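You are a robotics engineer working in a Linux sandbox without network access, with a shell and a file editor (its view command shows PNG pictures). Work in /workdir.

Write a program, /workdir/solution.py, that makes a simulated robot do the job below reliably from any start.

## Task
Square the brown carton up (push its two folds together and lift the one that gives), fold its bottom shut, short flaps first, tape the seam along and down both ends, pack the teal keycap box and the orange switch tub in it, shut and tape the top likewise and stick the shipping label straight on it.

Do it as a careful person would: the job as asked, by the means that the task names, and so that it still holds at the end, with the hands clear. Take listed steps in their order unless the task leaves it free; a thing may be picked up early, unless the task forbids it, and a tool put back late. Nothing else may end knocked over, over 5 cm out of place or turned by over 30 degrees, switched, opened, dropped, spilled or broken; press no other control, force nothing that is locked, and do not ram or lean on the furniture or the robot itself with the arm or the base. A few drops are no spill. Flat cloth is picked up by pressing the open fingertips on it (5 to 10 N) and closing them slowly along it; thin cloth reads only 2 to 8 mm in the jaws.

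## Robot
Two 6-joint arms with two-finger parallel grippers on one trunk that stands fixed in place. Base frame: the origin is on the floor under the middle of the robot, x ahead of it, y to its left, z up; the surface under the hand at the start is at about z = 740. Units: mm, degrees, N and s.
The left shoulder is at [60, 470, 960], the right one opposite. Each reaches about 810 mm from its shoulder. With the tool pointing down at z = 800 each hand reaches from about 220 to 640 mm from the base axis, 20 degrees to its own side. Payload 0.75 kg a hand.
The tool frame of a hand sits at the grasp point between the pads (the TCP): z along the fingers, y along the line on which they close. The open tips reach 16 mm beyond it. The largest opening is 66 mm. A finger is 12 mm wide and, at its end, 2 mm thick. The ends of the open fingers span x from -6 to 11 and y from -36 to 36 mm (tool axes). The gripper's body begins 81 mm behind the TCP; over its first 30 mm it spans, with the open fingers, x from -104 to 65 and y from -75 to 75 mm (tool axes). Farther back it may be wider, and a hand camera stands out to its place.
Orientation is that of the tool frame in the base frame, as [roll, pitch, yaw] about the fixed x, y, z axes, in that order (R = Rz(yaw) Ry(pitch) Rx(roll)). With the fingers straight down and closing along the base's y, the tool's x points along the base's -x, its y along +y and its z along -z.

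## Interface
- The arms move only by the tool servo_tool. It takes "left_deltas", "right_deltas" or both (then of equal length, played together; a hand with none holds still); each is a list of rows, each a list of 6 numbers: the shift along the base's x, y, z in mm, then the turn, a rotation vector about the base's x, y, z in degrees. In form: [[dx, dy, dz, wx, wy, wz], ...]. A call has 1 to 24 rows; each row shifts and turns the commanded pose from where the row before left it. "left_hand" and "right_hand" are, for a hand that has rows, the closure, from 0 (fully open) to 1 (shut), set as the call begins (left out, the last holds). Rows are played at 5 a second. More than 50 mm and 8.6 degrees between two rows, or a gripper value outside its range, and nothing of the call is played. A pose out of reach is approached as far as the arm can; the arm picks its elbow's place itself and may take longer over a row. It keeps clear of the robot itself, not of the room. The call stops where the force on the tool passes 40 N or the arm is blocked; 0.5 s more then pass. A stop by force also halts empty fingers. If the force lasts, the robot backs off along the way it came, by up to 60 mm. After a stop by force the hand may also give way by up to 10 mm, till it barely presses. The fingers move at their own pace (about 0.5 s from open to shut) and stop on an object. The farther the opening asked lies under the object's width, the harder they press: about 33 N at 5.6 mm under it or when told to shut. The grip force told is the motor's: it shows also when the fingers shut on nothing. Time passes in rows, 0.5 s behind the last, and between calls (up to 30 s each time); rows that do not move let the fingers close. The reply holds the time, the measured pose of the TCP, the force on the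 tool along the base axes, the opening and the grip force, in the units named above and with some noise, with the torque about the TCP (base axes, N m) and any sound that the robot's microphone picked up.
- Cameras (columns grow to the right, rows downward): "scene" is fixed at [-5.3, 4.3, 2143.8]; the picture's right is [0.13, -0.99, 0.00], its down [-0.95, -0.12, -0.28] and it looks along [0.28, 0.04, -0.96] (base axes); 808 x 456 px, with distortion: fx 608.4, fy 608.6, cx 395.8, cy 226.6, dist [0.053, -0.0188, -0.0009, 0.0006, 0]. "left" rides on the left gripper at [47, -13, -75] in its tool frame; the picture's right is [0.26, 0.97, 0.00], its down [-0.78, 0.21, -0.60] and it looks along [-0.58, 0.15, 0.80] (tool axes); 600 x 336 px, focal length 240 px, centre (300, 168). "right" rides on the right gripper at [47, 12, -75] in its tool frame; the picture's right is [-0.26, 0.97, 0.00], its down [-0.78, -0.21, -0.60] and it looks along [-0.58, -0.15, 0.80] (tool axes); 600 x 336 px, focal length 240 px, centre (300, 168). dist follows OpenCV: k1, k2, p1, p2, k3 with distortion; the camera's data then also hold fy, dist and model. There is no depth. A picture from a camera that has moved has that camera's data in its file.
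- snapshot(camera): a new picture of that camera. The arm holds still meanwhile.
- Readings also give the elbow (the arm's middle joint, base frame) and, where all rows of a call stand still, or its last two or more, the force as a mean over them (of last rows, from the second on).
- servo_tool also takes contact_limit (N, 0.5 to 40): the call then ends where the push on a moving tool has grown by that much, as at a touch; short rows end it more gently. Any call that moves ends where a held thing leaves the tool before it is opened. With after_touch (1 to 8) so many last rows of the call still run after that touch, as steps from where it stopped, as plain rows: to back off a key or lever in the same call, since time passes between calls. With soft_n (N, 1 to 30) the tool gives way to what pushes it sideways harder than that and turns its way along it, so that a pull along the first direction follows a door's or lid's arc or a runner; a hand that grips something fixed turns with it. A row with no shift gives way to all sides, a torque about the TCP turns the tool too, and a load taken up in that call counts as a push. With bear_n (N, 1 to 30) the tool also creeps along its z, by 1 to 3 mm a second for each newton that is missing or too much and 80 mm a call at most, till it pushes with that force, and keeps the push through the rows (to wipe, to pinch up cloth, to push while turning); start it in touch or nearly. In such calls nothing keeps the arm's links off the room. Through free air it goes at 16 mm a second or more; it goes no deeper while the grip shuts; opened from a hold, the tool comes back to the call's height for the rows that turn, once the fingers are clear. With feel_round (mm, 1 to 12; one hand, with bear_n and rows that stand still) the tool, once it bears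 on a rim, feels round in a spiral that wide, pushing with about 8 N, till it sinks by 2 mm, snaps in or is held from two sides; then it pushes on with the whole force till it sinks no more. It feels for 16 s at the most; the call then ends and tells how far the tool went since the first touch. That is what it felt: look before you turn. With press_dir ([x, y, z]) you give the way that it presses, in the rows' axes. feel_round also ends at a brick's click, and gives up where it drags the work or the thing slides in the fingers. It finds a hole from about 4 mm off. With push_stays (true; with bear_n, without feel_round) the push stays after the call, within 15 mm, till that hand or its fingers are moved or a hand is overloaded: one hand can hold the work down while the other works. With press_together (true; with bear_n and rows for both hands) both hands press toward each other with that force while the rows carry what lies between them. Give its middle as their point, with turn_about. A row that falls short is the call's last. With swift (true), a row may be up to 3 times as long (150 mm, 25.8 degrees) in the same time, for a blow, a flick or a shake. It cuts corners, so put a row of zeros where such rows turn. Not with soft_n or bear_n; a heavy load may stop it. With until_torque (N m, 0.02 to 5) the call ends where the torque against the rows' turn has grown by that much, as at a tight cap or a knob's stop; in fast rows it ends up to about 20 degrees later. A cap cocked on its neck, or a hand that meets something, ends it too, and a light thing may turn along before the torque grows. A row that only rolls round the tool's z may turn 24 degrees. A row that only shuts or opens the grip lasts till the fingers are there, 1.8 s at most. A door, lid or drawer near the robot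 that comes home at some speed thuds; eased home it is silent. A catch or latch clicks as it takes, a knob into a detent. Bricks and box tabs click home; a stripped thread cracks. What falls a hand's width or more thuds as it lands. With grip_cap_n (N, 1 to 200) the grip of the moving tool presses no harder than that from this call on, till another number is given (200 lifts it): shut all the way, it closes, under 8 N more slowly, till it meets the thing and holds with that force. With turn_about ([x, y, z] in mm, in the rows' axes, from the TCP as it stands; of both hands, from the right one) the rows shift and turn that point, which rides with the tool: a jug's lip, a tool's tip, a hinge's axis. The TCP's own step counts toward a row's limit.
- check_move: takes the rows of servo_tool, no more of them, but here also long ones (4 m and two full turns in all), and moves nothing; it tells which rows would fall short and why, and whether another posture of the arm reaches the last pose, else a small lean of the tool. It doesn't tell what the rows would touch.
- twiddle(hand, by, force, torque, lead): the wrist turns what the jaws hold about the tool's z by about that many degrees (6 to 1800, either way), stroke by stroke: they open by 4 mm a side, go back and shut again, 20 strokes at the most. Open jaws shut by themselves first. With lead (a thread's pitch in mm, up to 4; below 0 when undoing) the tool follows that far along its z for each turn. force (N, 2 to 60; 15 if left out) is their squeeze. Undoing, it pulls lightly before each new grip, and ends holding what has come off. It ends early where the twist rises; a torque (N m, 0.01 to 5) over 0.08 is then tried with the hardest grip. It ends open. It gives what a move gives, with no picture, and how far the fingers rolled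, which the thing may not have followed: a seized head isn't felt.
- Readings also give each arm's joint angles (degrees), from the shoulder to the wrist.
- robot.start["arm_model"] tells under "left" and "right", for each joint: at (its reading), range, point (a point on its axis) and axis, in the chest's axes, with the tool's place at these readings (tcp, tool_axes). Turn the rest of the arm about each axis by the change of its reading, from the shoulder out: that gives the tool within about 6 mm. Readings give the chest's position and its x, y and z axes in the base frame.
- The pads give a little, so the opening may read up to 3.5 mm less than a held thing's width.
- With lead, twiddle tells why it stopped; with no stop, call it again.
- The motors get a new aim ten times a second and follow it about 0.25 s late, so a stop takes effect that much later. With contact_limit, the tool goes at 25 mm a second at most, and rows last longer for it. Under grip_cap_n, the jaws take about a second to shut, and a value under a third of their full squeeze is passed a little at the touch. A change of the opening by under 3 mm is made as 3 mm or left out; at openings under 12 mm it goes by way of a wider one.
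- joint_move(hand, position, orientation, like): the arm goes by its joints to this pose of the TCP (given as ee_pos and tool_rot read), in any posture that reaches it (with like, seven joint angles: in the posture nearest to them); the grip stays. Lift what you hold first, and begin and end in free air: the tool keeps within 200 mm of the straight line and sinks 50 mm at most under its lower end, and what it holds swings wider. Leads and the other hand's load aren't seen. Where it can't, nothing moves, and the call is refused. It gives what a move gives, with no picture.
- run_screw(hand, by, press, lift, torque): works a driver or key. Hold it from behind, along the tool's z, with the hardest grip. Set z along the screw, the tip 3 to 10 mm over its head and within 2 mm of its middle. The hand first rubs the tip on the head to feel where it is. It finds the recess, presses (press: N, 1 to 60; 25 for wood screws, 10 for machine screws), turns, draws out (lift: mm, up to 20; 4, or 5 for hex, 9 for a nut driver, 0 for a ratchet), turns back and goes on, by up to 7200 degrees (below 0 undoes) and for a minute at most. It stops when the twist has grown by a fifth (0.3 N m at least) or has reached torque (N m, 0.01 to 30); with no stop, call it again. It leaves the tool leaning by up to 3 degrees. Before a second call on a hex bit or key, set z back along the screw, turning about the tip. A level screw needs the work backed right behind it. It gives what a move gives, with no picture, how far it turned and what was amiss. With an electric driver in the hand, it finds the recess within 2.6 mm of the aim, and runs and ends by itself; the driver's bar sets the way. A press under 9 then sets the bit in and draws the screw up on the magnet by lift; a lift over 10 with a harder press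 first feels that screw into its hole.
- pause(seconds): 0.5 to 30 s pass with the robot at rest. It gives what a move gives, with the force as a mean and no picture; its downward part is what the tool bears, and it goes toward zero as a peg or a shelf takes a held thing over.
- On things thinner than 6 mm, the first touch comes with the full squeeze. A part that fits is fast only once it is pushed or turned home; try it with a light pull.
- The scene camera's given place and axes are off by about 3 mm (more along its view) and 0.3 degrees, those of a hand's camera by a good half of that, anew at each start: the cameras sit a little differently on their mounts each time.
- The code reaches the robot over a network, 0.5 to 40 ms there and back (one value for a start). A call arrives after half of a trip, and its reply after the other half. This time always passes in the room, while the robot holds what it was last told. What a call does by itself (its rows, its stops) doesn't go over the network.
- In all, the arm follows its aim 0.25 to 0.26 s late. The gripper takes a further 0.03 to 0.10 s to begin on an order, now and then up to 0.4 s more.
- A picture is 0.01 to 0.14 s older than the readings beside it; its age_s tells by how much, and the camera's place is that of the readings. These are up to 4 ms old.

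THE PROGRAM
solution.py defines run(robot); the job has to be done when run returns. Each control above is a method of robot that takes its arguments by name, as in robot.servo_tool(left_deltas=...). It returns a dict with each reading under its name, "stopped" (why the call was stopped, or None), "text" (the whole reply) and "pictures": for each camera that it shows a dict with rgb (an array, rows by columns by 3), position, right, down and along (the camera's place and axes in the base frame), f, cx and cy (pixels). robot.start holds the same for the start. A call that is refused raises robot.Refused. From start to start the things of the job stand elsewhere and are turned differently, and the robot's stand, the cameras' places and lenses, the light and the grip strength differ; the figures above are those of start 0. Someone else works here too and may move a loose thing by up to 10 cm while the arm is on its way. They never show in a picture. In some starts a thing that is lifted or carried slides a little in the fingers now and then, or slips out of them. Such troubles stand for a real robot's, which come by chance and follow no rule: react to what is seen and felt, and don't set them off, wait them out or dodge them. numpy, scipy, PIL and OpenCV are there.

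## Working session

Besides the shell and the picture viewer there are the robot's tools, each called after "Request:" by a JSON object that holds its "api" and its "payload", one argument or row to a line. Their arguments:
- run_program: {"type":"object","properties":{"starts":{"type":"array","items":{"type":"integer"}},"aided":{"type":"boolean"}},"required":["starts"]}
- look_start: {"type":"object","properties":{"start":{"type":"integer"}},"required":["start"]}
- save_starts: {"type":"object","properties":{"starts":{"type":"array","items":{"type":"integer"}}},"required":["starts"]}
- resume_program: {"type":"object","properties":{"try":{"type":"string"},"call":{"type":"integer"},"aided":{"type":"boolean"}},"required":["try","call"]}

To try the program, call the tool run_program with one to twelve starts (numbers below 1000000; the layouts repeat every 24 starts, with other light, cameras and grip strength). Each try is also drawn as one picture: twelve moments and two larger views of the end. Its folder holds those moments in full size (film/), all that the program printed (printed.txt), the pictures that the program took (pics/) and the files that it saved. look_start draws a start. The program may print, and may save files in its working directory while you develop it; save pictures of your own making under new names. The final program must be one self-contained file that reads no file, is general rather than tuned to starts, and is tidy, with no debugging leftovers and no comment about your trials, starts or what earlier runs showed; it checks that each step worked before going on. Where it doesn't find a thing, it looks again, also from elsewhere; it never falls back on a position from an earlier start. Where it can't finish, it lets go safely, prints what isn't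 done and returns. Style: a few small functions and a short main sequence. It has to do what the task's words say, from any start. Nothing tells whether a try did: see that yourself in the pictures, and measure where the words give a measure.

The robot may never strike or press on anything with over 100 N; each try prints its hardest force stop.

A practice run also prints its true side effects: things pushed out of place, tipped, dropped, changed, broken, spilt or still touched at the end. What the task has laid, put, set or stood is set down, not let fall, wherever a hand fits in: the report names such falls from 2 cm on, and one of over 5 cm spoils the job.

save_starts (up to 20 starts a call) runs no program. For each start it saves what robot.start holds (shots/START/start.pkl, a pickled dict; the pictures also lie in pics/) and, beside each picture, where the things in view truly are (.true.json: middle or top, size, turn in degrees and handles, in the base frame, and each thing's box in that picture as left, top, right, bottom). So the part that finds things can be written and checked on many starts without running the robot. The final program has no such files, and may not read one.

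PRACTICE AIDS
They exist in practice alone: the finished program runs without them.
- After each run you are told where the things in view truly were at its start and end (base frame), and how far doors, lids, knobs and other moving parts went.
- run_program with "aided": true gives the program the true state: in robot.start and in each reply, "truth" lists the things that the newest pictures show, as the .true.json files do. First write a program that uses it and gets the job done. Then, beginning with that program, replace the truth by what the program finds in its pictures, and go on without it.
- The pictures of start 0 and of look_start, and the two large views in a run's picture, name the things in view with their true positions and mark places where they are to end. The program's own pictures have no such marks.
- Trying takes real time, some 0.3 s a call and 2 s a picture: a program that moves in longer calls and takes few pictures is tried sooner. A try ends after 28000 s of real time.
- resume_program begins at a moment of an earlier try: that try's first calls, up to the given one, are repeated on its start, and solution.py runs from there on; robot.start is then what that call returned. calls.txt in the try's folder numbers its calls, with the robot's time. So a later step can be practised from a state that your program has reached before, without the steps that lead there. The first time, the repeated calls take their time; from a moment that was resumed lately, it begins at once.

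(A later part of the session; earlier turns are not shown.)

```bash
cd /workdir; ls; wc s2/*.py; cat s2/f_job.py
```

```text
an.py
ba0.pkl
ba0.py
ba1.py
ba13.pkl
ba3.pkl
boxfit.py
cal
dry.py
ed.py
ex
fr.py
fr2.py
fr3.py
getlay.py
kin.py
lay
lay.py
lc.sh
lg.sh
lib0.py
m0.npy
m13.npy
m3.npy
mk.sh
mont.py
off.py
pics
post.sh
qs.py
runs
s2
s2_072
s2_078
sh.py
shots
solution.py
src
start0
t1.py
t10.py
t2.py
t3.py
t4.py
t5.py
t6.py
t7.py
t8.py
t9.py
t_blk.py
t_cal.py
t_col.py
t_d.py
t_f.py
t_g.py
t_h.py
t_k.py
t_l.py
t_o.py
t_pack.py
t_s.py
t_turn.py
t_v.py
tp.sh
v
   177    689   4950 s2/a_geom.py
   176    954   8428 s2/b_arm.py
   148    986   7310 s2/c_plan.py
   183   1140   8815 s2/d_cam.py
   328   2365  17745 s2/e_see.py
   641   3827  31189 s2/f_job.py
   434   2732  21218 s2/g_tape.py
    24     52    609 s2/h_main.py
   132   1311  10308 s2/z_dev.py
  2243  14056 110572 total


# ---------------------------------------------------------------- helpers of the steps

def hand(point, along, closing, tip=TIP):
    return tip_at(vec(*point), aim(along, closing), tip)


def pushing(frame, T, *force):
    """A goal from a pose and a force that are both given in a frame."""
    return frame @ T, frame[:3, :3] @ vec(*force)


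def together(goals):
    """Paths for some arms, from a list of their joint goals."""
    return {arm: [goal[arm] for goal in goals] for arm in goals[0]}


def poses_of(goals):
    return {arm: goal[0] for arm, goal in goals.items()}


def withdraw(rig):
    """Let go of whatever the hands pinch or press, and draw them back. What they carry is lifted."""
    for arm in rig.arms:
        back = UP if len(arm.held) else -arm.pose[:3, 2]
        ways = back, unit(UP + back), UP, unit(shoulder(arm.side) + 400 * UP - origin(arm.pose))
        away = [T for T in (shifted(arm.pose, way * 70) for way in ways) if room(arm.joints(T)) > 0]
        with contextlib.suppress(Failed):
            if arm.opening > 1.5 and not len(arm.held):
                rig.grip({arm: min(arm.opening + 20, OPEN)})
            rig.move({arm: (away + [arm.target])[0]}, step=12)


def persist(rig, step, *arguments, tries=4):
    """Do a step; where it goes wrong, draw back, look at the carton and do it anew."""
    for attempt in range(1, tries + 1):
        try:
            if attempt > 1 and rig.carton and FLAT not in rig.places:
                observe(rig, skew=12)
            return step(rig, *arguments)
        except Failed as trouble:
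            trouble_note(step, trouble)  # DEV
            withdraw(rig)
            if attempt == tries:
                raise
            print(f"{trouble}: trying again")


def site_scores(rig, sites, needs, cost, but=()):
    """For some frames, how well the worst need is met there. A need has choices of poses in that frame."""
    score = -cost
    for arm, choices, details in needs:
        hopeful = score > -60
        best = margins(rig, arm, sites[hopeful, None, None] @ choices, but=but, **details).max(1)
        score[hopeful] = np.minimum(score[hopeful], best - cost[hopeful])
    site_note(rig, sites, score, cost, needs, but)  # DEV
    return score


def better_site(rig, scores_at, here, *ranges, tolerance=5):
    """The best of all sites in some ranges of x, y and yaw; None if the present place is about as good."""
    sites = np.r_[[here], level(*combinations(*ranges))]
    scores = scores_at(rig, sites)
    return sites[scores.argmax()] if scores[0] < scores.max() - tolerance else None


def remoteness(sites, x, y, yaw, per_degree):
    return norm(vec(origin(sites)[:, 0] - x, origin(sites)[:, 1] - y, per_degree * wrap(yaw_of(sites) - yaw))) / 25


def footprint_gaps(rig, frames, half_length, half_width, but=(), height=15):
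    """How far a rectangle keeps from everything but the table's top, at each of some frames."""
    outline = dashed(rectangle(-half_length, half_length, -half_width, half_width, height))[::2, 0]
    return distances(apply(frames, outline), surroundings(rig, but)[1:]).min(-1)


# ---------------------------------------------------------------- carrying the keycap box and the tub

HOVER = 125
WIDTHS = {KEYCAPS: 48, TUB: 51}
GRASPS = {KEYCAPS: [tip_at(vec(x, 0, 15), rot_z(turn) @ rot_y(180 + tilt))
                    for x in (-15, 0, 15) for turn in (0, 180) for tilt in (-20, -10, 0, 10, 20)],
          TUB: [pose((0, 0, 50), rot_z(turn) @ rot_y(180 + tilt)) for turn in range(0, 360, 30) for tilt in (-20, -10, 0, 10)]}
SHAPES = {KEYCAPS: [(x, 0, 16, 26) for x in (-45, -15, 15, 45)], TUB: [(0, 0, 20, 30), (0, 0, 42, 30)]}


def in_tool(grasp, spheres):
    return np.c_[apply(inverse(grasp), np.array(spheres)[:, :3]), np.array(spheres)[:, 3]]


def approach(rig, arm, name, plan):
    """Hover over a thing until it shows where the plan has it. plan makes a list of poses that begins with the grasp."""
    for _ in range(4):
        expected = rig.places[name]
        poses = plan(expected)
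        found = locate(rig, name, views_from(rig, {arm: raised(poses[0], HOVER)}))
        period = {KEYCAPS: 180, TUB: 1e-3}.get(name, 360)
        turn = wrap(yaw_of(found) - yaw_of(expected), period)
        rig.places[name] = found = pose(origin(found), rot_z(yaw_of(expected) + turn))
        if norm(origin(found) - origin(expected)) < 15 and abs(turn) < 10 and norm(origin(arm.pose) - origin(poses[0])) < 140:
            return [found @ inverse(expected) @ poses[0], *poses[1:]]
    raise Failed(f"the {name} does not stay in one place")


def check_grip(arm, name, width):
    if abs(arm.opening - width) > 6:
        arm.hold()
        raise Failed(f"the {name} is not in the fingers")


def hover_over_carton(rig, T):
    """Bring the right hand's load to a pose over the carton and see whether that is still there. Returns how it was moved."""
    start = rig.carton.frame
    for _ in range(3):
        moved = rig.carton.frame @ inverse(start)
        travel(rig, {rig.right: moved @ T})
        found = rig.carton.sought(views_of_carton(rig, [rig.left]))
        if not found or norm(difference(rig.carton.frame, found.frame)) < 8:
            return moved
        rig.carton = found
    raise Failed("the carton does not stay in one place")


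def set_down(rig, arm, name, put, entry, spare):
    rig.settle(arm)
    rig.follow({arm: [raised(put, 45), raised(put, 22)]}, step=15)
    rig.settle(arm)
    check_grip(arm, name, WIDTHS[name])
    rig.move({arm: put}, step=6)
    arm.hold()
    rig.grip({arm: min(WIDTHS[name] + spare, OPEN)})
    rig.follow({arm: [raised(put, 45), shifted(put, entry)]}, step=15)


def carry(rig, arm, name, goals, entry=60 * UP, spare=15):
    """Pick a thing up and set it down at the best of some poses, to which it comes from a given offset."""
    around, grasps = rig.carton.blocks() if rig.carton else [], np.array(GRASPS[name])
    puts = np.array(goals) @ grasps[:, None]
    scores = margins(rig, arm, np.stack([puts, raised(puts, 45), shifted(puts, entry)], 2), [around] * 3, WIDTHS[name] + spare, [name])

    def plan(place):
        picks = np.stack([raised(place @ grasps, up) for up in (0, HOVER)], 1)
        both = np.minimum(margins(rig, arm, picks, [around], OPEN, [name]), scores.max(1))
        best = pick_best(arm, both)
        return picks[best, 0], puts[best, scores[best].argmax()]

    pick, put = approach(rig, arm, name, plan)
    grasp = inverse(rig.places[name]) @ pick
    rig.move({arm: raised(pick, 45)})
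    rig.settle(arm)
    rig.move({arm: pick}, step=10)
    rig.grip({arm: 0})
    check_grip(arm, name, WIDTHS[name])
    arm.hold(in_tool(grasp, SHAPES[name]))
    place = rig.places.pop(name)
    try:
        rig.move({arm: raised(pick, 50)}, step=15)
        if rig.carton:
            put = hover_over_carton(rig, shifted(put, entry)) @ put
        else:
            travel(rig, {arm: shifted(put, entry)})
        set_down(rig, arm, name, put, entry, spare)
        place = put @ inverse(grasp)
    except Failed:
        if len(arm.held):
            withdraw(rig)
            travel(rig, {arm: raised(pick, 60)})
            set_down(rig, arm, name, pick, 60 * UP, spare)
        raise
    finally:
        rig.places[name] = place


def free_spots(rig, name, xs, ys, wish, arms):
    """Poses for a thing near a wished place, on the bare table or on the flat carton, within reach of some arms."""
    spots = level(*combinations(xs, ys, range(0, 180, 30)))
    half = vec(*THINGS[name].boxes[0][1][:2])
    things = [block(T, (-75, -65, -9), (100, 65, 9)) for T in rig.places.values()]
    clutter = rig.clutter[(distances(rig.clutter, things) > 0) & (rig.clutter[:, 1] < ys[-1] + 120)][::3]
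    bare = (np.abs(apply(inverse(spots), clutter)[..., :2]) - half).max(-1).min(-1)
    on_flat = (np.abs(apply(inverse(rig.places.get(FLAT, np.eye(4))), origin(spots))[:, :2]) < (175, 115) - half[0]).all(1)
    gap = np.where(on_flat, np.minimum(footprint_gaps(rig, spots, *half, [name, FLAT]), 55), footprint_gaps(rig, spots, *half, [name]))
    stretch = sum(np.maximum(norm((origin(spots) - shoulder(arm.side))[:, :2]) - 570, 0) for arm in arms)
    best = (np.minimum(np.minimum(bare, 25), gap - 45) - norm(origin(spots)[:, :2] - wish) / 8 - stretch).argmax()
    return [spots[best] @ pose((0, 0, 9 * on_flat[best]), rot_z(turn)) for turn in range(0, 360, 180 if name == KEYCAPS else 45)]


def set_aside(rig, name):
    """Move a thing to the right of where the carton is handled, by way of the left hand if need be."""
    picks = np.stack([raised(rig.places[name] @ np.array(GRASPS[name]), up) for up in (0, HOVER)], 1)
    if margins(rig, rig.right, picks, (), OPEN, [name]).max() < 3:
        spots = free_spots(rig, name, np.arange(rig.edge + 40, 520, 20), range(-140, 100, 20), (380, -20), rig.arms)
        carry(rig, rig.left, name, spots)
        park(rig, rig.left)
    wish = (rig.edge + 130, -330) if name == KEYCAPS else (rig.edge + 260, -330)
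    carry(rig, rig.right, name, free_spots(rig, name, np.arange(rig.edge + 40, 620, 20), range(-440, -230, 20), wish, [rig.right]))


# ---------------------------------------------------------------- squaring the carton up

PAD = vec(2.5, -33, 16)  # the end of one finger of the open hand
FRONT_WALL = pose((-75, 0, 0))  # the middle of the wall that stays on the table, in the flat carton's frame
CLAMP_SPINS = vec(0, 180, -30, 30, 150, 210)


def fold_poses(gap, heights=(3, 6), angle=0):
    """The left hand as a stop at one fold and a right finger at the other, which is lifted by an angle."""
    late, tilt, radius = max(0, angle - 30) / 60, 25 + angle / 4, gap + np.interp(angle, (9, 16, 45, 90), (149, 147, 145, 146))
    return (hand((-107 - gap, 0, heights[0]), (sin(tilt), 0, -cos(tilt)), (-1, 0, 0)),
            hand((105 + radius * cos(angle), 0, radius * sin(angle) + heights[1] * (1 - late)),
                 (-sin(20 - 13 * late), .55 * late, -cos(20 - 13 * late)), (-1, 0, 0), PAD))


def wedge_pose(angle):
    """The left hand as it bends a short bottom flap into the lying carton."""
    way = 5 + angle / 4.5
    return hand((-105 + 52 * sin(angle) - 7 * cos(angle), -45 - 52 * cos(angle) - 7 * sin(angle), 45),
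                (cos(way) * sin(60), sin(way) * sin(60), -cos(60)), (-1, 0, 0))


def clamp_pose(side, gap, spin, lying=False):
    """An open hand against a short wall, in a frame in the middle of the carton, which leans to the right as it lies."""
    tilt = 10 * (lying and side > 0)
    return hand((-side * (105 + gap), 0, 0), (side * cos(tilt), 0, -sin(tilt)), rot_x(spin) @ UP)


def standing_way(wall, skew=10):
    """Frames of the carton's middle from lying to standing."""
    lying = wall @ pose((90 * sin(skew), -10, 92))
    standing = shifted(lying, (10, 0, 39)) @ pose(axes=rot_x(-90))
    return [lying, *(raised(lying, 120) @ pose(axes=rot_x(-15 * k)) for k in range(7)), raised(standing, 15), raised(standing, -2)]


def clamp_choices(side, way):
    stations = (1, 45), (0, 45), (0, 0), (3, 0), (5, 0), (-1, 0), (-1, 40), (-3, 50)
    return np.array([[way[i] @ clamp_pose(side, gap, spin, i == 0) for i, gap in stations] for spin in CLAMP_SPINS])


def squaring_scores(rig, sites):
    needs = [(rig.left, FRONT_WALL @ np.array([[fold_poses(16, (12, 0))[0], wedge_pose(0), wedge_pose(90)]]), {}),
             (rig.right, FRONT_WALL @ np.array([[fold_poses(16, (0, 12))[1], fold_poses(0, angle=90)[1]]]), {"opening": OPEN})]
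    needs += [(arm, clamp_choices(arm.side, standing_way(FRONT_WALL)), {"opening": OPEN}) for arm in rig.arms]
    cramped = np.maximum(12 - np.minimum(footprint_gaps(rig, sites, 181, 120, [FLAT]), origin(sites)[:, 0] - rig.edge - 90), 0)
    return site_scores(rig, sites, needs, cramped + remoteness(sites, 380, 110, -100, 7), [FLAT])


PRESS_POINTS = vec(*combinations((-160, -80, 15, 90, 160), (-95, 0, 95)), 9)  # on the flat carton


def press_pose(arm, points):
    """The shut hand on level things, leaning a little so that it reaches both near and far."""
    x, y, _ = np.moveaxis(points - shoulder(arm.side), -1, 0)
    lean = np.interp(np.hypot(x, y), (250, 600), (8, -12))
    return tip_at(points, rot_z(bearing(x, y)) @ rot_y(lean) @ rot_z(-bearing(x, y)) @ rot_y(180))


def press_pairs(rig, frames, spare=0):
    """For poses of the flat carton: with which pairs of points under the left and right hands it can be turned."""
    points = np.float32(apply(frames, PRESS_POINTS))
    left, right = ((np.abs(norm((points - shoulder(arm.side))[..., :2]) - 440) < 195 - spare) & (points[..., 0] > rig.edge + 8 + spare)
                   for arm in rig.arms)
    return (left[..., :, None] & right[..., None, :] & (points[..., :, None, 1] - points[..., None, :, 1] > 120 + spare)
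            & (norm(PRESS_POINTS[:, None] - PRESS_POINTS) > 230))


def sliding_way(rig, start, goal):
    """Poses through which the flat carton can slide to a goal without touching anything."""
    start, goal = (np.r_[origin(T)[:2], yaw_of(T)] for T in (start, goal))
    start[2] = goal[2] + wrap(start[2] - goal[2])
    states = vec(*np.meshgrid(goal[0] + 15 * np.arange(-6, 20), goal[1] + 15 * np.arange(-14, 26),
                              np.linspace(goal[2], start[2], int(abs(start[2] - goal[2]) / 9) + 2), indexing="ij"))
    frames, moves = level(*np.moveaxis(states, -1, 0)), list(itertools.product((-1, 0, 1), repeat=3))
    clear = np.minimum(footprint_gaps(rig, frames, 181, 120, [FLAT]), states[..., 0] - rig.edge - 50)
    pairs = np.packbits(press_pairs(rig, frames, 12).reshape(*clear.shape, -1), -1)
    tolls = [(1 + np.maximum(20 - clear, 0) ** 2 / 30) * (norm(move) or 1e6)
             + 500 * abs(move[2]) * ~(pairs & np.roll(pairs, np.negative(move), (0, 1, 2))).any(-1) for move in moves]
    rest = np.full(clear.shape, 1e9)
    rest[6, 14, 0] = 0
    for _ in range(70):
        around = np.lib.stride_tricks.sliding_window_view(np.pad(rest, 1, constant_values=1e9), clear.shape)
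        ahead = around.reshape(-1, *clear.shape) + tolls
        rest = np.minimum(rest, ahead.min(0))
    cells = [np.unravel_index(norm((states - start) * (1, 1, 100)).argmin(), clear.shape)]
    while rest[cells[-1]] and len(cells) < 70:
< truncated lines 362-393 >
...10, 25))}))
        site = better_site(rig, squaring_scores, place, np.arange(rig.edge + 105, 470, 15), range(40, 260, 15), (-92, -100, -108, -116))
        if site is None:
            return place
        slide_flat(rig, sliding_way(rig, place, site))
    raise Failed("the flat carton does not slide to a free place")


def push_folds(rig):
    """Push the two folds together and lift the one that gives until the walls stand. Returns the lower wall's frame."""
    wall = place_flat(rig) @ FRONT_WALL

    def both(gap, heights, push=0, angle=0, down=0):
        return {arm: pushing(wall, T, arm.side * push, 0, -down) for arm, T in zip(rig.arms, fold_poses(gap, heights, angle))}

    def tips():
        return np.array([apply(rig.left.pose, TIP), apply(rig.right.pose, PAD)])

    def span():
        return norm(np.subtract(*tips()))

    travel(rig, poses_of(both(16, (70, 70))), {rig.left: 0, rig.right: OPEN})
    rig.move(both(16, (10, 10)))
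    rig.move(both(16, (-6, -6), down=3), step=5)
    wanted = tips()[:, 2] + (3.5, 6)
    heights = wanted - TABLE
    for _ in range(8):
        rig.move(both(14, heights + 10))
        for goals in (both(6, heights), both(0, heights, 3), both(0, heights, 21)):
            rig.move(goals, step=4)
            miss = wanted - tips()[:, 2]
            log('fold miss', miss, 'span', round(span(), 1))  # DEV
            if span() < 345:
                rig.move(both(14, heights + 2), step=8)
                raise Failed("the fingers slid over the folds")
            if np.abs(miss).max() > 2.2:
                heights = heights + miss
                break
        else:
            before = span()
            rig.move(both(0, heights, 21, 9), step=5, batch=1)
            rig.follow(together([both(0, heights, 17, 16), both(0, heights, 10, 28)]), step=10, batch=1)
            log('gain', round(before - span(), 1))  # DEV
            if 5 < before - span() < 25:
                rig.follow(together([both(0, heights, push, angle) for push, angle in ((5, 45), (3, 60), (2, 75), (2, 90))]), step=8)
                return wall
            rig.move(both(0, heights, 5), step=10)
        rig.move(both(14, heights + 2), step=6)
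    raise Failed("no fold of the flat carton gives")


def wedge_open(rig, wall):
    """While the right finger holds the walls up, bend a short flap in so that they stay so."""
    left, right = rig.arms
    rig.move({right: pushing(wall, fold_poses(-6, (0, 0), 90)[1], -2, 0, -12)})
    rig.move({left: wall @ shifted(fold_poses(0, angle=90)[0], (-35, 0, 67))})
    rig.move({left: wall @ shifted(wedge_pose(0), (-30, 0, 40))}, by_joints=True)
    rig.move({left: wall @ shifted(wedge_pose(0), (-12, 0, 0))})
    rig.follow({left: [pushing(wall, wedge_pose(angle), *vec(cos(angle), sin(angle), 0) * min(3, angle / 10))
                       for angle in range(0, 91, 15)]}, step=10, batch=6)
    rig.follow({left: [wall @ T for T in (*map(wedge_pose, (60, 30, 10)), shifted(wedge_pose(0), (-30, 0, 40)))]}, step=15)
    rig.move({right: shifted(right.pose, wall[:3, :3] @ (10, 0, 20))}, step=8)
    rig.move({right: shifted(right.pose, wall[:3, :3] @ (40, 0, 50))})


def square_up(rig):
    rig.carton = None
    wall = push_folds(rig)
    wedge_open(rig, wall)
    rig.carton = LyingCarton(wall, UPSIDE_DOWN, 11, (30, 0, 0, 0))
    observe(rig, skew=15)
    del rig.places[FLAT]


def stand_up(rig):
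    """Take the lying carton between both hands and stand it bottom up."""
    carton = rig.carton
    if not isinstance(carton, LyingCarton):
        return
    lying, *_, standing = way = standing_way(raised(carton.frame, -carton.top), carton.skew)
    spins = {arm: CLAMP_SPINS[best_of(rig, arm, clamp_choices(arm.side, way), (), OPEN, cost=6 * np.abs(sin(CLAMP_SPINS)))]
             for arm in rig.arms}

    def both(frame, gap, push=0):
        return {arm: pushing(frame, clamp_pose(arm.side, gap, spins[arm], frame is lying), arm.side * push, 0, 0) for arm in rig.arms}

    travel(rig, poses_of(both(way[1], 45)), OPEN)
    rig.move(both(lying, 45))
    rig.follow(together([both(lying, 0), both(lying, 0, 9)]), step=8)
    rig.carton = Carton(standing @ pose((0, 0, -17), rot_x(90) @ rot_z(180)), UPSIDE_DOWN, carton.skew, carton.flaps)
    rig.follow(together([both(frame, 0, 9) for frame in way[1:-1]]), step=15, turn=6, batch=12)
    rig.follow(together([both(standing, 0, 9), both(raised(standing, 2), 6)]), step=5)
    rig.follow(together([both(raised(standing, 5), 40), both(way[-3], 50)]), step=15)
    try:
        observe(rig, skew=15)
    except Failed:
        rig.carton = carton
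        raise


# ---------------------------------------------------------------- folding the flaps

def sprung(angle):
    """The angle to which a flap springs back from an angle that it was creased to."""
    return np.sign(angle) * np.clip(0.6 * abs(angle) - 7, 0, 70)


def push_along(rig, paths):
    """Lead hands along their paths a little at a time, and give up where they are held back."""
    for first in range(0, len(next(iter(paths.values()))), 2):
        rig.follow({arm: path[first:first + 2] for arm, path in paths.items()}, step=10)
        if max(norm(origin(arm.pose) - origin(arm.target)) for arm in paths) > 24:
            raise Failed("a flap is stuck")


class Stroke:
    """A plan for a fingertip that pushes a flap to an angle.

    holds are choices for the hand's pose about that fingertip, and way is the push in the flap's frame."""
    opening = 0

    def __init__(self, rig, arm, carton, flap, end, holds, way, obstacles):
        self.arm, self.carton, self.flap, self.holds, self.way = arm, carton, flap, holds, way
        self.begin, self.end = min(carton.flaps[flap], 50), end
        choices = [self.spot(angle) for angle in np.linspace(self.begin, end, 4)] + [self.start(), self.release()[-1]]
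        self.holds = holds[best_of(rig, arm, np.stack(choices, 1), [obstacles] * 5, self.opening)]

    def spot(self, angle, off=0, up=0):
        point = self.touch(angle) - (off * np.sign(self.way[0]), 0, 0)
        return shifted(self.holds, apply(self.carton.flap(self.flap, angle), point) + up * UP)

    def start(self):
        return self.spot(self.begin, 20, 50)

    def bend(self):
        return [(self.spot(angle), self.carton.flap(self.flap, angle)[:3, :3] @ self.way * min(1, i / 2))
                for i, angle in enumerate(np.linspace(self.begin, self.end, 10))]

    def release(self):
        angles = np.linspace(self.end, sprung(self.end), 4)[1:]
        return [self.spot(angle, 6 if self.end > 100 else 20) for angle in angles] + [self.spot(angles[-1], 20, 50)]


class Tucking(Stroke):
    """Folds a short flap deep into the carton. It pushes near the corner that sticks out, which squares the carton."""

    def __init__(self, rig, arm, flap):
        self.aside = np.clip(rig.carton.skew / 8, -1, 1)
        carton = Carton(rig.carton.frame, rig.carton.top, 0, rig.carton.flaps)
        other_half = block(carton.flap(flap, 0), (-400, -300, 0), (-107, 90, 400))
        super().__init__(rig, arm, carton, flap, 142, tip_at(0, leaning(10, 20, 28, 36)), vec(-4, -2.5 * self.aside, 0),
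                         carton.blocks((1, 3, 5, 7)) + [other_half])

    def touch(self, angle):
        return vec(4 + max(0, 45 - angle) / 4, 42 * self.aside, 48 + max(0, 60 - angle) / 6)


class Spreading(Stroke):
    """Bends a long flap outward."""

    def __init__(self, rig, arm, flap):
        other_half = block(rig.carton.flap(flap, 0), (-400, -300, 0), (-68, 300, 400))
        super().__init__(rig, arm, rig.carton, flap, -85, tip_at(0, leaning(10, 20, 28)), vec(4, 0, 0),
                         rig.carton.blocks((0, 2, 4, 6)) + [other_half])

    def touch(self, angle):
        return vec(-4, 0, 56)


class Crossing(Stroke):
    """Takes the leaning right long flap over from the right hand and presses it flat."""

    def __init__(self, rig, arm):
        super().__init__(rig, arm, rig.carton, RIGHT, 97, tip_at(0, leaning(10, 20, 28)), vec(-5, 0, 0),
                         rig.carton.blocks(range(6)) + hand_blocks(rig.right.pose, 38))

    def touch(self, angle):
        return vec(4, 35, 58)


class Shutting(Stroke):
    """Folds a long flap in with the inner finger of the open hand. The outer one ends beside the wall, as a stop."""
    opening = OPEN

    def __init__(self, rig, arm, end):
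        super().__init__(rig, arm, rig.carton, LEFT if arm is rig.left else RIGHT, end, straddles(arm.side, rig.carton.frame),
                         vec(-5, 0, 0), [])

    def touch(self, angle):
        return vec(3 + max(0, -angle) / 3, -30 * self.arm.side, 56)


def straddles(side, frame):
    """Poses of an open hand about its inner fingertip, with the outer one lower and farther from the carton's middle."""
    return np.array([tip_at(0, frame[:3, :3] @ rot_x(-20 * side) @ aim(-UP, (0, side * spin, 0)) @ rot_y(lean), PAD * (1, spin, 1))
                     for spin in (1, -1) for lean in range(-30, 31, 10)])


def push_flaps(rig, strokes):
    """Push flaps at once, each with its hand, and let them spring back."""
    travel(rig, {stroke.arm: stroke.start() for stroke in strokes}, strokes[0].opening)
    rig.move({stroke.arm: stroke.spot(stroke.begin, 18) for stroke in strokes})
    push_along(rig, {stroke.arm: stroke.bend() for stroke in strokes})
    let_spring(rig, strokes)


def let_spring(rig, strokes):
    rig.wait()
    rig.follow({stroke.arm: stroke.release() for stroke in strokes}, step=14)
    for stroke in strokes:
        rig.carton.flaps[stroke.flap] = sprung(stroke.end)


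def pinch_pose(carton, angle, spin, back=0, inward=0):
    """The right hand round the near end of the right long flap."""
    return carton.flap(RIGHT, angle) @ hand((-inward, -56 - back * sin(50), 10 + back * cos(50)), (0, sin(50), -cos(50)), (spin, 0, 0))


def pinch_choices(carton):
    return np.array([[pinch_pose(carton, angle, spin, back) for angle, back in ((-10, 0), (44, 0), (44, 100))] for spin in (1, -1)])


def lead_long_flap(rig, spin):
    """The short flaps stand up enough to block the long ones: hold them down and lead the right long flap over them."""
    (left, right), carton = rig.arms, rig.carton
    first = np.clip(carton.flaps[RIGHT], -15, 20)

    def on_short(axes, angle, off=4, up=0):
        return tip_at(apply(carton.flap(FAR, angle), (off, 8, 50)) + (up - 2) * UP, axes)

    leaned = Carton(carton.frame, carton.top, carton.skew, (90, carton.flaps[LEFT], 90, 44))
    axes = best_axes(rig, left, lambda axes: [on_short(axes, 95), on_short(axes, 60, 15, 50)],
                     [leaned.blocks((1, 5, 7)) + hand_blocks(pinch_pose(carton, 44, spin))], (10, 20, 28))
    above = pinch_pose(carton, first, spin, inward=5)
    travel(rig, {left: on_short(axes, 60, 15, 50), right: raised(above, 90)}, {left: 0, right: 56})
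    rig.settle(right)
    push_along(rig, {left: [on_short(axes, 60, 15), on_short(axes, 80), (on_short(axes, 97), -1.5 * UP)],
                     right: [raised(above, 40), raised(above, 15), pinch_pose(carton, first, spin)]})
    rig.move({right: pinch_pose(carton, 22, spin)})
    rig.grip({right: 0})
    if right.opening < 1.5:
        raise Failed("the long flap is not between the fingers")
    rig.follow({right: [pinch_pose(carton, angle, spin) for angle in (30, 37, 44)]}, step=10, turn=4, batch=3)
    rig.move({left: on_short(axes, 90, up=100)})
    carton.flaps[RIGHT] = 44


def start_long_flaps(rig):
    """Lead the right long flap over the short ones, take it over with the left hand and crease it."""
    (left, right), carton = rig.arms, rig.carton
    spin = (1, -1)[best_of(rig, right, pinch_choices(carton))]
    lead_long_flap(rig, spin)
    stroke = Crossing(rig, left)
    travel(rig, {left: stroke.start()})
    rig.follow({left: [stroke.spot(44, 18), stroke.spot(44)]}, step=8)
    rig.move({right: pinch_pose(carton, 44, spin, inward=-9)}, step=3, grips={right: 38})
    rig.move({right: pinch_pose(carton, 44, spin, 100, -9)}, step=12)
    push_along(rig, {left: stroke.bend()})
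    let_spring(rig, [stroke])
    carton.flaps[[FAR, NEAR]] = 85


def crease_long_flaps(rig):
    """Press the long flaps flat in turn; the first hand keeps the short flaps down and the carton in place for the second."""
    strokes = sorted((Shutting(rig, arm, 97) for arm in rig.arms), key=lambda stroke: -stroke.begin)
    for stroke in strokes:
        travel(rig, {stroke.arm: stroke.start()}, OPEN)
        rig.move({stroke.arm: stroke.spot(stroke.begin, 18)})
        push_along(rig, {stroke.arm: stroke.bend()})
    let_spring(rig, strokes)
    rig.carton.flaps[[FAR, NEAR]] = 88


def tuck_short_flaps(rig):
    for _ in range(3):
        if rig.carton.flaps[[FAR, NEAR]].min() > 64 and abs(rig.carton.skew) < 7:
            return
        push_flaps(rig, [Tucking(rig, rig.left, FAR), Tucking(rig, rig.right, NEAR)])
        rig.carton.skew /= 3
        observe(rig, skew=15)
    raise Failed("the short flaps do not stay folded")


def fold_long_flaps(rig):
    """Crease both long flaps so that they lean far over the short ones."""
    for _ in range(6):
        angles = rig.carton.flaps[[LEFT, RIGHT]]
        if angles.min() > 35:
            return
        swivel(rig)
        if angles.min() < -18:
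            push_flaps(rig, [Shutting(rig, arm, 8) for arm in rig.arms])
        elif angles.max() < 33:
            start_long_flaps(rig)
        else:
            crease_long_flaps(rig)
        observe(rig)
    raise Failed("the long flaps do not fold over the short ones")


def swivel(rig, tolerance=5):
    """Draw the open carton by a long flap to where it can be taped."""
    arm = rig.left
    for _ in range(5):
        carton = rig.carton
        site = better_site(rig, taping_scores, raised(carton.frame, -carton.top),
                           np.arange(max(rig.edge + 100, 320), 440, 12), range(-40, 150, 15), range(15, 46, 4), tolerance=tolerance)
        if site is None:
            return
        off = difference(carton.frame, raised(site, carton.top))
        way = stepped(carton.frame, off * np.linspace(0, 1, 5)[:, None]) @ inverse(carton.frame)
        which = RIGHT if carton.flaps[LEFT] > 25 else LEFT
        flap = carton.flap(which, carton.flaps[which])
        pinches = [flap @ pose((0, 0, FLAP - 35), rot_x(tilt) @ aim(-UP, (spin, 0, 0))) for spin in (1, -1) for tilt in (-20, 0, 20)]
        choices = [[pinch @ pose((0, 0, -70)), *(way @ pinch), way[-1] @ pinch @ pose((0, 0, -70))] for pinch in pinches]
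        above, *path, away = best_poses(rig, arm, choices, (), 40)
        travel(rig, {arm: above}, 40)
        rig.move({arm: path[0]}, step=15)
        rig.grip({arm: 0})
        rig.follow({arm: path[1:]}, step=12)
        rig.grip({arm: 30})
        rig.move({arm: away})
        rig.carton = Carton(site, carton.top, carton.skew, carton.flaps)
        observe(rig, skew=abs(carton.skew) + 5)
    raise Failed("the carton does not go where it is to be taped")
```

```bash
cd /workdir; cat s2/a_geom.py s2/b_arm.py
```

```text
"""Square a carton up, shut and tape its bottom, pack it, shut and tape its top and label it.

Lengths are in mm, angles in degrees and forces in N. A pose is a 4 x 4 matrix in the base frame; most of the
geometry also takes stacks of them.
"""
import collections
import contextlib
import itertools

import cv2
import numpy as np
from scipy.optimize import least_squares
from scipy.spatial.transform import Rotation

TABLE = 740.0
UP = np.array([0.0, 0.0, 1.0])


class Failed(Exception):
    """A step did not work."""


# ---------------------------------------------------------------- geometry

def vec(*values):
    return np.stack(np.broadcast_arrays(*values), -1).astype(float)


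def norm(v):
    return np.linalg.norm(v, axis=-1)


def unit(v):
    return np.asarray(v, float) / np.expand_dims(norm(v), -1)


def sin(degrees):
    return np.sin(np.radians(degrees))


def cos(degrees):
    return np.cos(np.radians(degrees))


def arccos(value):
    return np.degrees(np.arccos(np.clip(value, -1, 1)))


def bearing(x, y):
    return np.degrees(np.arctan2(y, x))


def wrap(degrees, period=360):
    return (degrees + period / 2) % period - period / 2


def rot_about(axis, angle):
    R, i, j = np.zeros(np.shape(angle) + (3, 3)), (axis + 1) % 3, (axis + 2) % 3
    R[..., axis, axis] = 1
    R[..., i, i] = R[..., j, j] = cos(angle)
    R[..., j, i], R[..., i, j] = sin(angle), -sin(angle)
    return R


def rot_x(angle):
    return rot_about(0, angle)


def rot_y(angle):
    return rot_about(1, angle)


def rot_z(angle):
    return rot_about(2, angle)


def rot(vector):
    return Rotation.from_rotvec(np.array(vector, float), degrees=True).as_matrix()


def pose(position=(0, 0, 0), axes=np.eye(3)):
    T = np.zeros(np.broadcast_shapes(np.shape(position)[:-1], axes.shape[:-2]) + (4, 4))
    T[..., :3, :3], T[..., :3, 3], T[..., 3, 3] = axes, position, 1
    return T


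def level(x, y, yaw, z=TABLE):
    return pose(vec(x, y, z), rot_z(yaw))


def origin(T):
    return T[..., :3, 3]


def yaw_of(T):
    return bearing(T[..., 0, 0], T[..., 1, 0])


def inverse(T):
    return np.linalg.inv(T)


def apply(T, points):
    """Points given in the frame T, in the frame that T is given in."""
    stacked = T.ndim > 2 and np.ndim(points) > 1
    return np.asarray(points, float) @ T[..., :3, :3].swapaxes(-1, -2) + (T[..., None, :3, 3] if stacked else origin(T))


def shifted(T, by):
    return pose(origin(T) + by, T[..., :3, :3])


def raised(T, by):
    return shifted(T, np.multiply.outer(by, UP))


def aim(along, closing):
    """Tool axes with the fingers along one direction and closing near another."""
    z = unit(along)
    x = unit(np.cross(closing, z))
    return np.stack([x, np.cross(z, x), z], -1)


def difference(a, b):
    """The row that leads from pose a to pose b."""
    return np.r_[origin(b) - origin(a), Rotation.from_matrix(b[:3, :3] @ a[:3, :3].T).as_rotvec(degrees=True)]


def stepped(T, row):
    return pose(origin(T) + row[..., :3], rot(row[..., 3:]) @ T[:3, :3])


def combinations(*ranges):
    """Every combination of some values, as one array for each range."""
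    return [values.ravel() for values in np.meshgrid(*ranges, indexing="ij")]


# ---------------------------------------------------------------- the arms' kinematics

UPPER_ARM, FOREARM, HAND = vec(59.55, 0, 300), 300.0, 199.8
LOWEST, HIGHEST = vec(-175, -104, 16, -175, -105, -175), vec(175, 70, 178, 175, 126, 175)


def shoulder(side):
    return vec(60, 470 * side, 960)


def chain(side, q):
    """Elbow, wrist and tool pose at the joint angles q."""
    q = np.moveaxis(q, -1, 0)
    R = rot_z(-side * q[0]) @ rot_y(q[1])
    elbow = shoulder(side) + R @ UPPER_ARM
    R = R @ rot_y(q[2])
    wrist = elbow + FOREARM * R[..., 2]
    R = R @ rot_z(-side * q[3]) @ rot_y(q[4]) @ rot_z(-side * q[5])
    return elbow, wrist, pose(wrist + HAND * R[..., 2], R)


def forward(side, q):
    return chain(side, q)[2]


def joints(side, T, flipped=False):
    """Joint angles for a tool pose, with the wrist bent the usual way or flipped."""
    x, y, z = np.moveaxis(apply(T, (0, 0, -HAND)) - shoulder(side), -1, 0)
    upper, reach, lean = norm(UPPER_ARM), norm(vec(x, y, z)), bearing(z, np.hypot(x, y))
    lift = lean - arccos((upper ** 2 + reach ** 2 - FOREARM ** 2) / (2 * upper * reach)) - bearing(*UPPER_ARM[::-2])
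    dip = lean + arccos((FOREARM ** 2 + reach ** 2 - upper ** 2) / (2 * FOREARM * reach))
    M = (rot_z(bearing(x, y)) @ rot_y(dip)).swapaxes(-1, -2) @ T[..., :3, :3]
    sign = -1 if flipped else 1
    return vec(-side * bearing(x, y), lift, dip - lift, -side * bearing(sign * M[..., 0, 2], sign * M[..., 1, 2]),
               sign * arccos(M[..., 2, 2]), -side * bearing(-sign * M[..., 2, 0], sign * M[..., 2, 1]))


def room(q):
    """How many degrees the joints are from their ends and from a straight wrist."""
    return np.minimum(np.minimum(q - LOWEST, HIGHEST - q).min(-1), np.abs(q[..., 4]) - 12)


# ---------------------------------------------------------------- moving the soft arms

SAG = vec(.8, .16, .165, .6, .3, 3.2)  # degrees that a joint yields per N m
PLAY = vec(.25, .08, .32, .22, .15, .28)  # degrees that friction holds a joint back
PLAY_BY_LOAD = vec(0, .08, .055, 0, .05, 0)
OPEN = 66


def camera_pose(data):
    u, _, vt = np.linalg.svd(np.stack([data["right"], data["down"], data["along"]], 1))
    return pose(data["position"], u @ vt)


class Arm:
    """One arm: its readings, its calibration, what it holds and what it was last told."""

    def __init__(self, name, side, reply):
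        self.name, self.side = name, side
        self.offsets, self.mount = np.zeros(6), np.eye(4)
        self.trim, self.lean = np.zeros(6), np.zeros(6)
        self.push, self.adrift = np.zeros(3), False
        self.hold()
        self.read(reply)
        self.aim = self.q
        self.command = self.command_for(self.q)
        self.eye = inverse(self.reading) @ camera_pose(reply["pictures"][name])

    def hold(self, spheres=(), weight=0.0, weight_at=(0, 0, 0), push_at=(0, 0, 0)):
        """Note what the hand holds: its shape, its weight and where it pushes with it (tool frame)."""
        self.held, self.weight, self.weight_at, self.push_at = np.reshape(spheres, (-1, 4)), weight, weight_at, push_at

    def read(self, reply):
        axes = Rotation.from_euler("xyz", reply[self.name + "_tool_rot"], degrees=True).as_matrix()
        self.reading = pose(reply[self.name + "_ee_pos"], axes)
        self.q = joints(self.side, self.reading, reply[self.name + "_joint angles"][5] < 0)
        self.opening = reply[self.name + "_grip_width"]

    @property
    def pose(self):
        return forward(self.side, self.q + self.offsets)

    @property
    def posture(self):
        return self.aim + self.offsets

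    @property
    def target(self):
        return forward(self.side, self.posture)

    def joints(self, T):
        return joints(self.side, T, self.aim[4] < 0)

    def torques(self, q):
        """The torques that the arm's weight, its load and its push put on the joints."""
        elbow, wrist, T = chain(self.side, q + np.array([-np.eye(6), np.eye(6)]) / 2)
        lifting = (7.6 * elbow + 8.1 * wrist + 4.4 * origin(T) + self.weight * apply(T, self.weight_at)) @ UP
        before, after = lifting + apply(T, self.push_at) @ self.push
        return (before - after) / 1000 / np.radians(1)

    def command_for(self, q):
        """The pose to command so that the joints come to read q."""
        self.lean = np.clip(self.lean + (q - self.aim) / 0.3, -1, 1)
        self.aim, torques = q, self.torques(q)
        return forward(self.side, q - SAG * torques + (PLAY + PLAY_BY_LOAD * np.abs(torques)) * self.lean + self.trim)

    def leg(self, T, by_joints, count):
        """Evenly spaced postures on the way to the pose T."""
        if room(self.joints(T)) < min(0, room(self.posture) - 1):
            log(self.joints(T))  # DEV
            raise Failed(f"the {self.name} arm does not reach {origin(T).round()}")
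        shares = np.linspace(0, 1, count + 1)[:, None]
        if by_joints:
            return self.posture + (self.joints(T) - self.posture) * shares
        return self.joints(stepped(self.target, difference(self.target, T) * shares))

    def rows_needed(self, T, push, by_joints, step, turn):
        poses = forward(self.side, self.leg(T, by_joints, 6))
        parts = 6 * np.array([difference(a, b) for a, b in zip(poses, poses[1:])])
        return int(max(norm(parts[:, :3]).max() / step, norm(parts[:, 3:]).max() / turn, norm(push - self.push) / 4) + .99)

    def commands(self, T, push, by_joints, count):
        found = []
        for q, self.push in zip(self.leg(T, by_joints, count)[1:], np.linspace(self.push, push, count + 1)[1:]):
            found.append(self.command_for(q - self.offsets))
        return found


class Rig:
    """Both arms, and what is known of the table. All poses given to it are true poses."""

    def __init__(self, robot):
        self.robot = robot
        self.left, self.right = self.arms = Arm("left", 1, robot.start), Arm("right", -1, robot.start)
        self.scene_mount, self.gains = np.eye(4), {}
        self.edge, self.furniture, self.clutter, self.places, self.carton = None, [], None, {}, None
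        self.heard = ""

    def other(self, arm):
        return self.right if arm is self.left else self.left

    def ask(self, control, **arguments):
        try:
            reply = getattr(self.robot, control)(**arguments)
        except self.robot.Refused as refusal:
            raise Failed(f"the robot refused a move: {refusal}")
        for arm in self.arms:
            arm.read(reply)
        self.heard += reply["text"].partition("heard:")[2].partition("\n")[0]
        note(self, reply, arguments)  # DEV
        return reply

    def wait(self, seconds=0.5):
        self.ask("pause", seconds=seconds)

    def play(self, commands, grips=None, batch=24):
        """Send lists of commanded poses, one pose a row."""
        hands = {arm.name + "_hand": 1 - opening / OPEN for arm, opening in (grips or {}).items()}
        for first in range(0, len(next(iter(commands.values()))), batch):
            rows = {arm: rows_between([arm.command] + poses[first:first + batch]) for arm, poses in commands.items()}
            reply = self.ask("servo_tool", **{arm.name + "_deltas": rows[arm].tolist() for arm in rows}, **hands)
            if reply["stopped"] or "out of reach" in reply["text"]:
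                for arm in rows:
                    arm.command, arm.aim, arm.push, arm.adrift = arm.reading, arm.q, np.zeros(3), True
                raise Failed(f"a move fell short ({(reply['stopped'] or 'out of reach').split(';')[0].split(' (the')[0]})")
            for arm in rows:
                for row in rows[arm]:
                    arm.command = stepped(arm.command, row)

    def follow(self, paths, step=25.0, turn=5.0, by_joints=False, **options):
        """Lead the arms through their lists of poses, in straight lines or by their joints.

        A pose may come paired with the force that the tool is to exert there."""
        commands = {arm: [] for arm in paths}
        before = {arm: (arm.aim, arm.push) for arm in paths}
        try:
            for goals in zip(*paths.values()):
                goals = {arm: goal if isinstance(goal, tuple) else (goal, np.zeros(3)) for arm, goal in zip(paths, goals)}
                count = max(1, *(arm.rows_needed(*goal, by_joints, step, turn) for arm, goal in goals.items()))
                for arm, goal in goals.items():
                    commands[arm] += arm.commands(*goal, by_joints, count)
        except Failed:
            for arm in paths:
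                arm.aim, arm.push = before[arm]
            raise
        self.play(commands, **options)

    def move(self, targets, **options):
        self.follow({arm: [goal] for arm, goal in targets.items()}, **options)

    def grip(self, openings):
        self.play({arm: [arm.command] for arm in openings}, openings)

    def settle(self, *arms):
        """In free air, trim the commands until the tools are at their targets."""
        for _ in range(3):
            off = [arm for arm in arms if norm(difference(arm.pose, arm.target) * [1, 1, 1, 1.5, 1.5, 1.5]) > 1.2]
            for arm in off:
                error = np.where(np.abs(arm.aim - arm.q) > 0.08, arm.aim - arm.q, 0)
                arm.lean, arm.trim = np.where(error, np.sign(error), arm.lean), np.clip(arm.trim + error, -1.2, 1.2)
            if off:
                self.play({arm: [arm.command_for(arm.aim)] for arm in off})

    def jump(self, arm, posture):
        """Have the robot itself go to a nearby posture. This passes a straight wrist, and finds the command again after a stop."""
        aim, command = arm.aim, arm.command_for(posture - arm.offsets)
        arm.aim = aim
        self.ask("joint_move", hand=arm.name, position=origin(command).tolist(), like=np.insert(posture, 2, 0).tolist(),
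                 orientation=Rotation.from_matrix(command[:3, :3]).as_euler("xyz", True).tolist())
        arm.aim, arm.command, arm.adrift = posture - arm.offsets, command, False


def rows_between(poses):
    rows = np.array([difference(a, b) for a, b in zip(poses, poses[1:])])
    return np.round(rows / np.maximum(1, np.maximum(norm(rows[:, :3]) / 49.5, norm(rows[:, 3:]) / 8.5))[:, None], 3)
```

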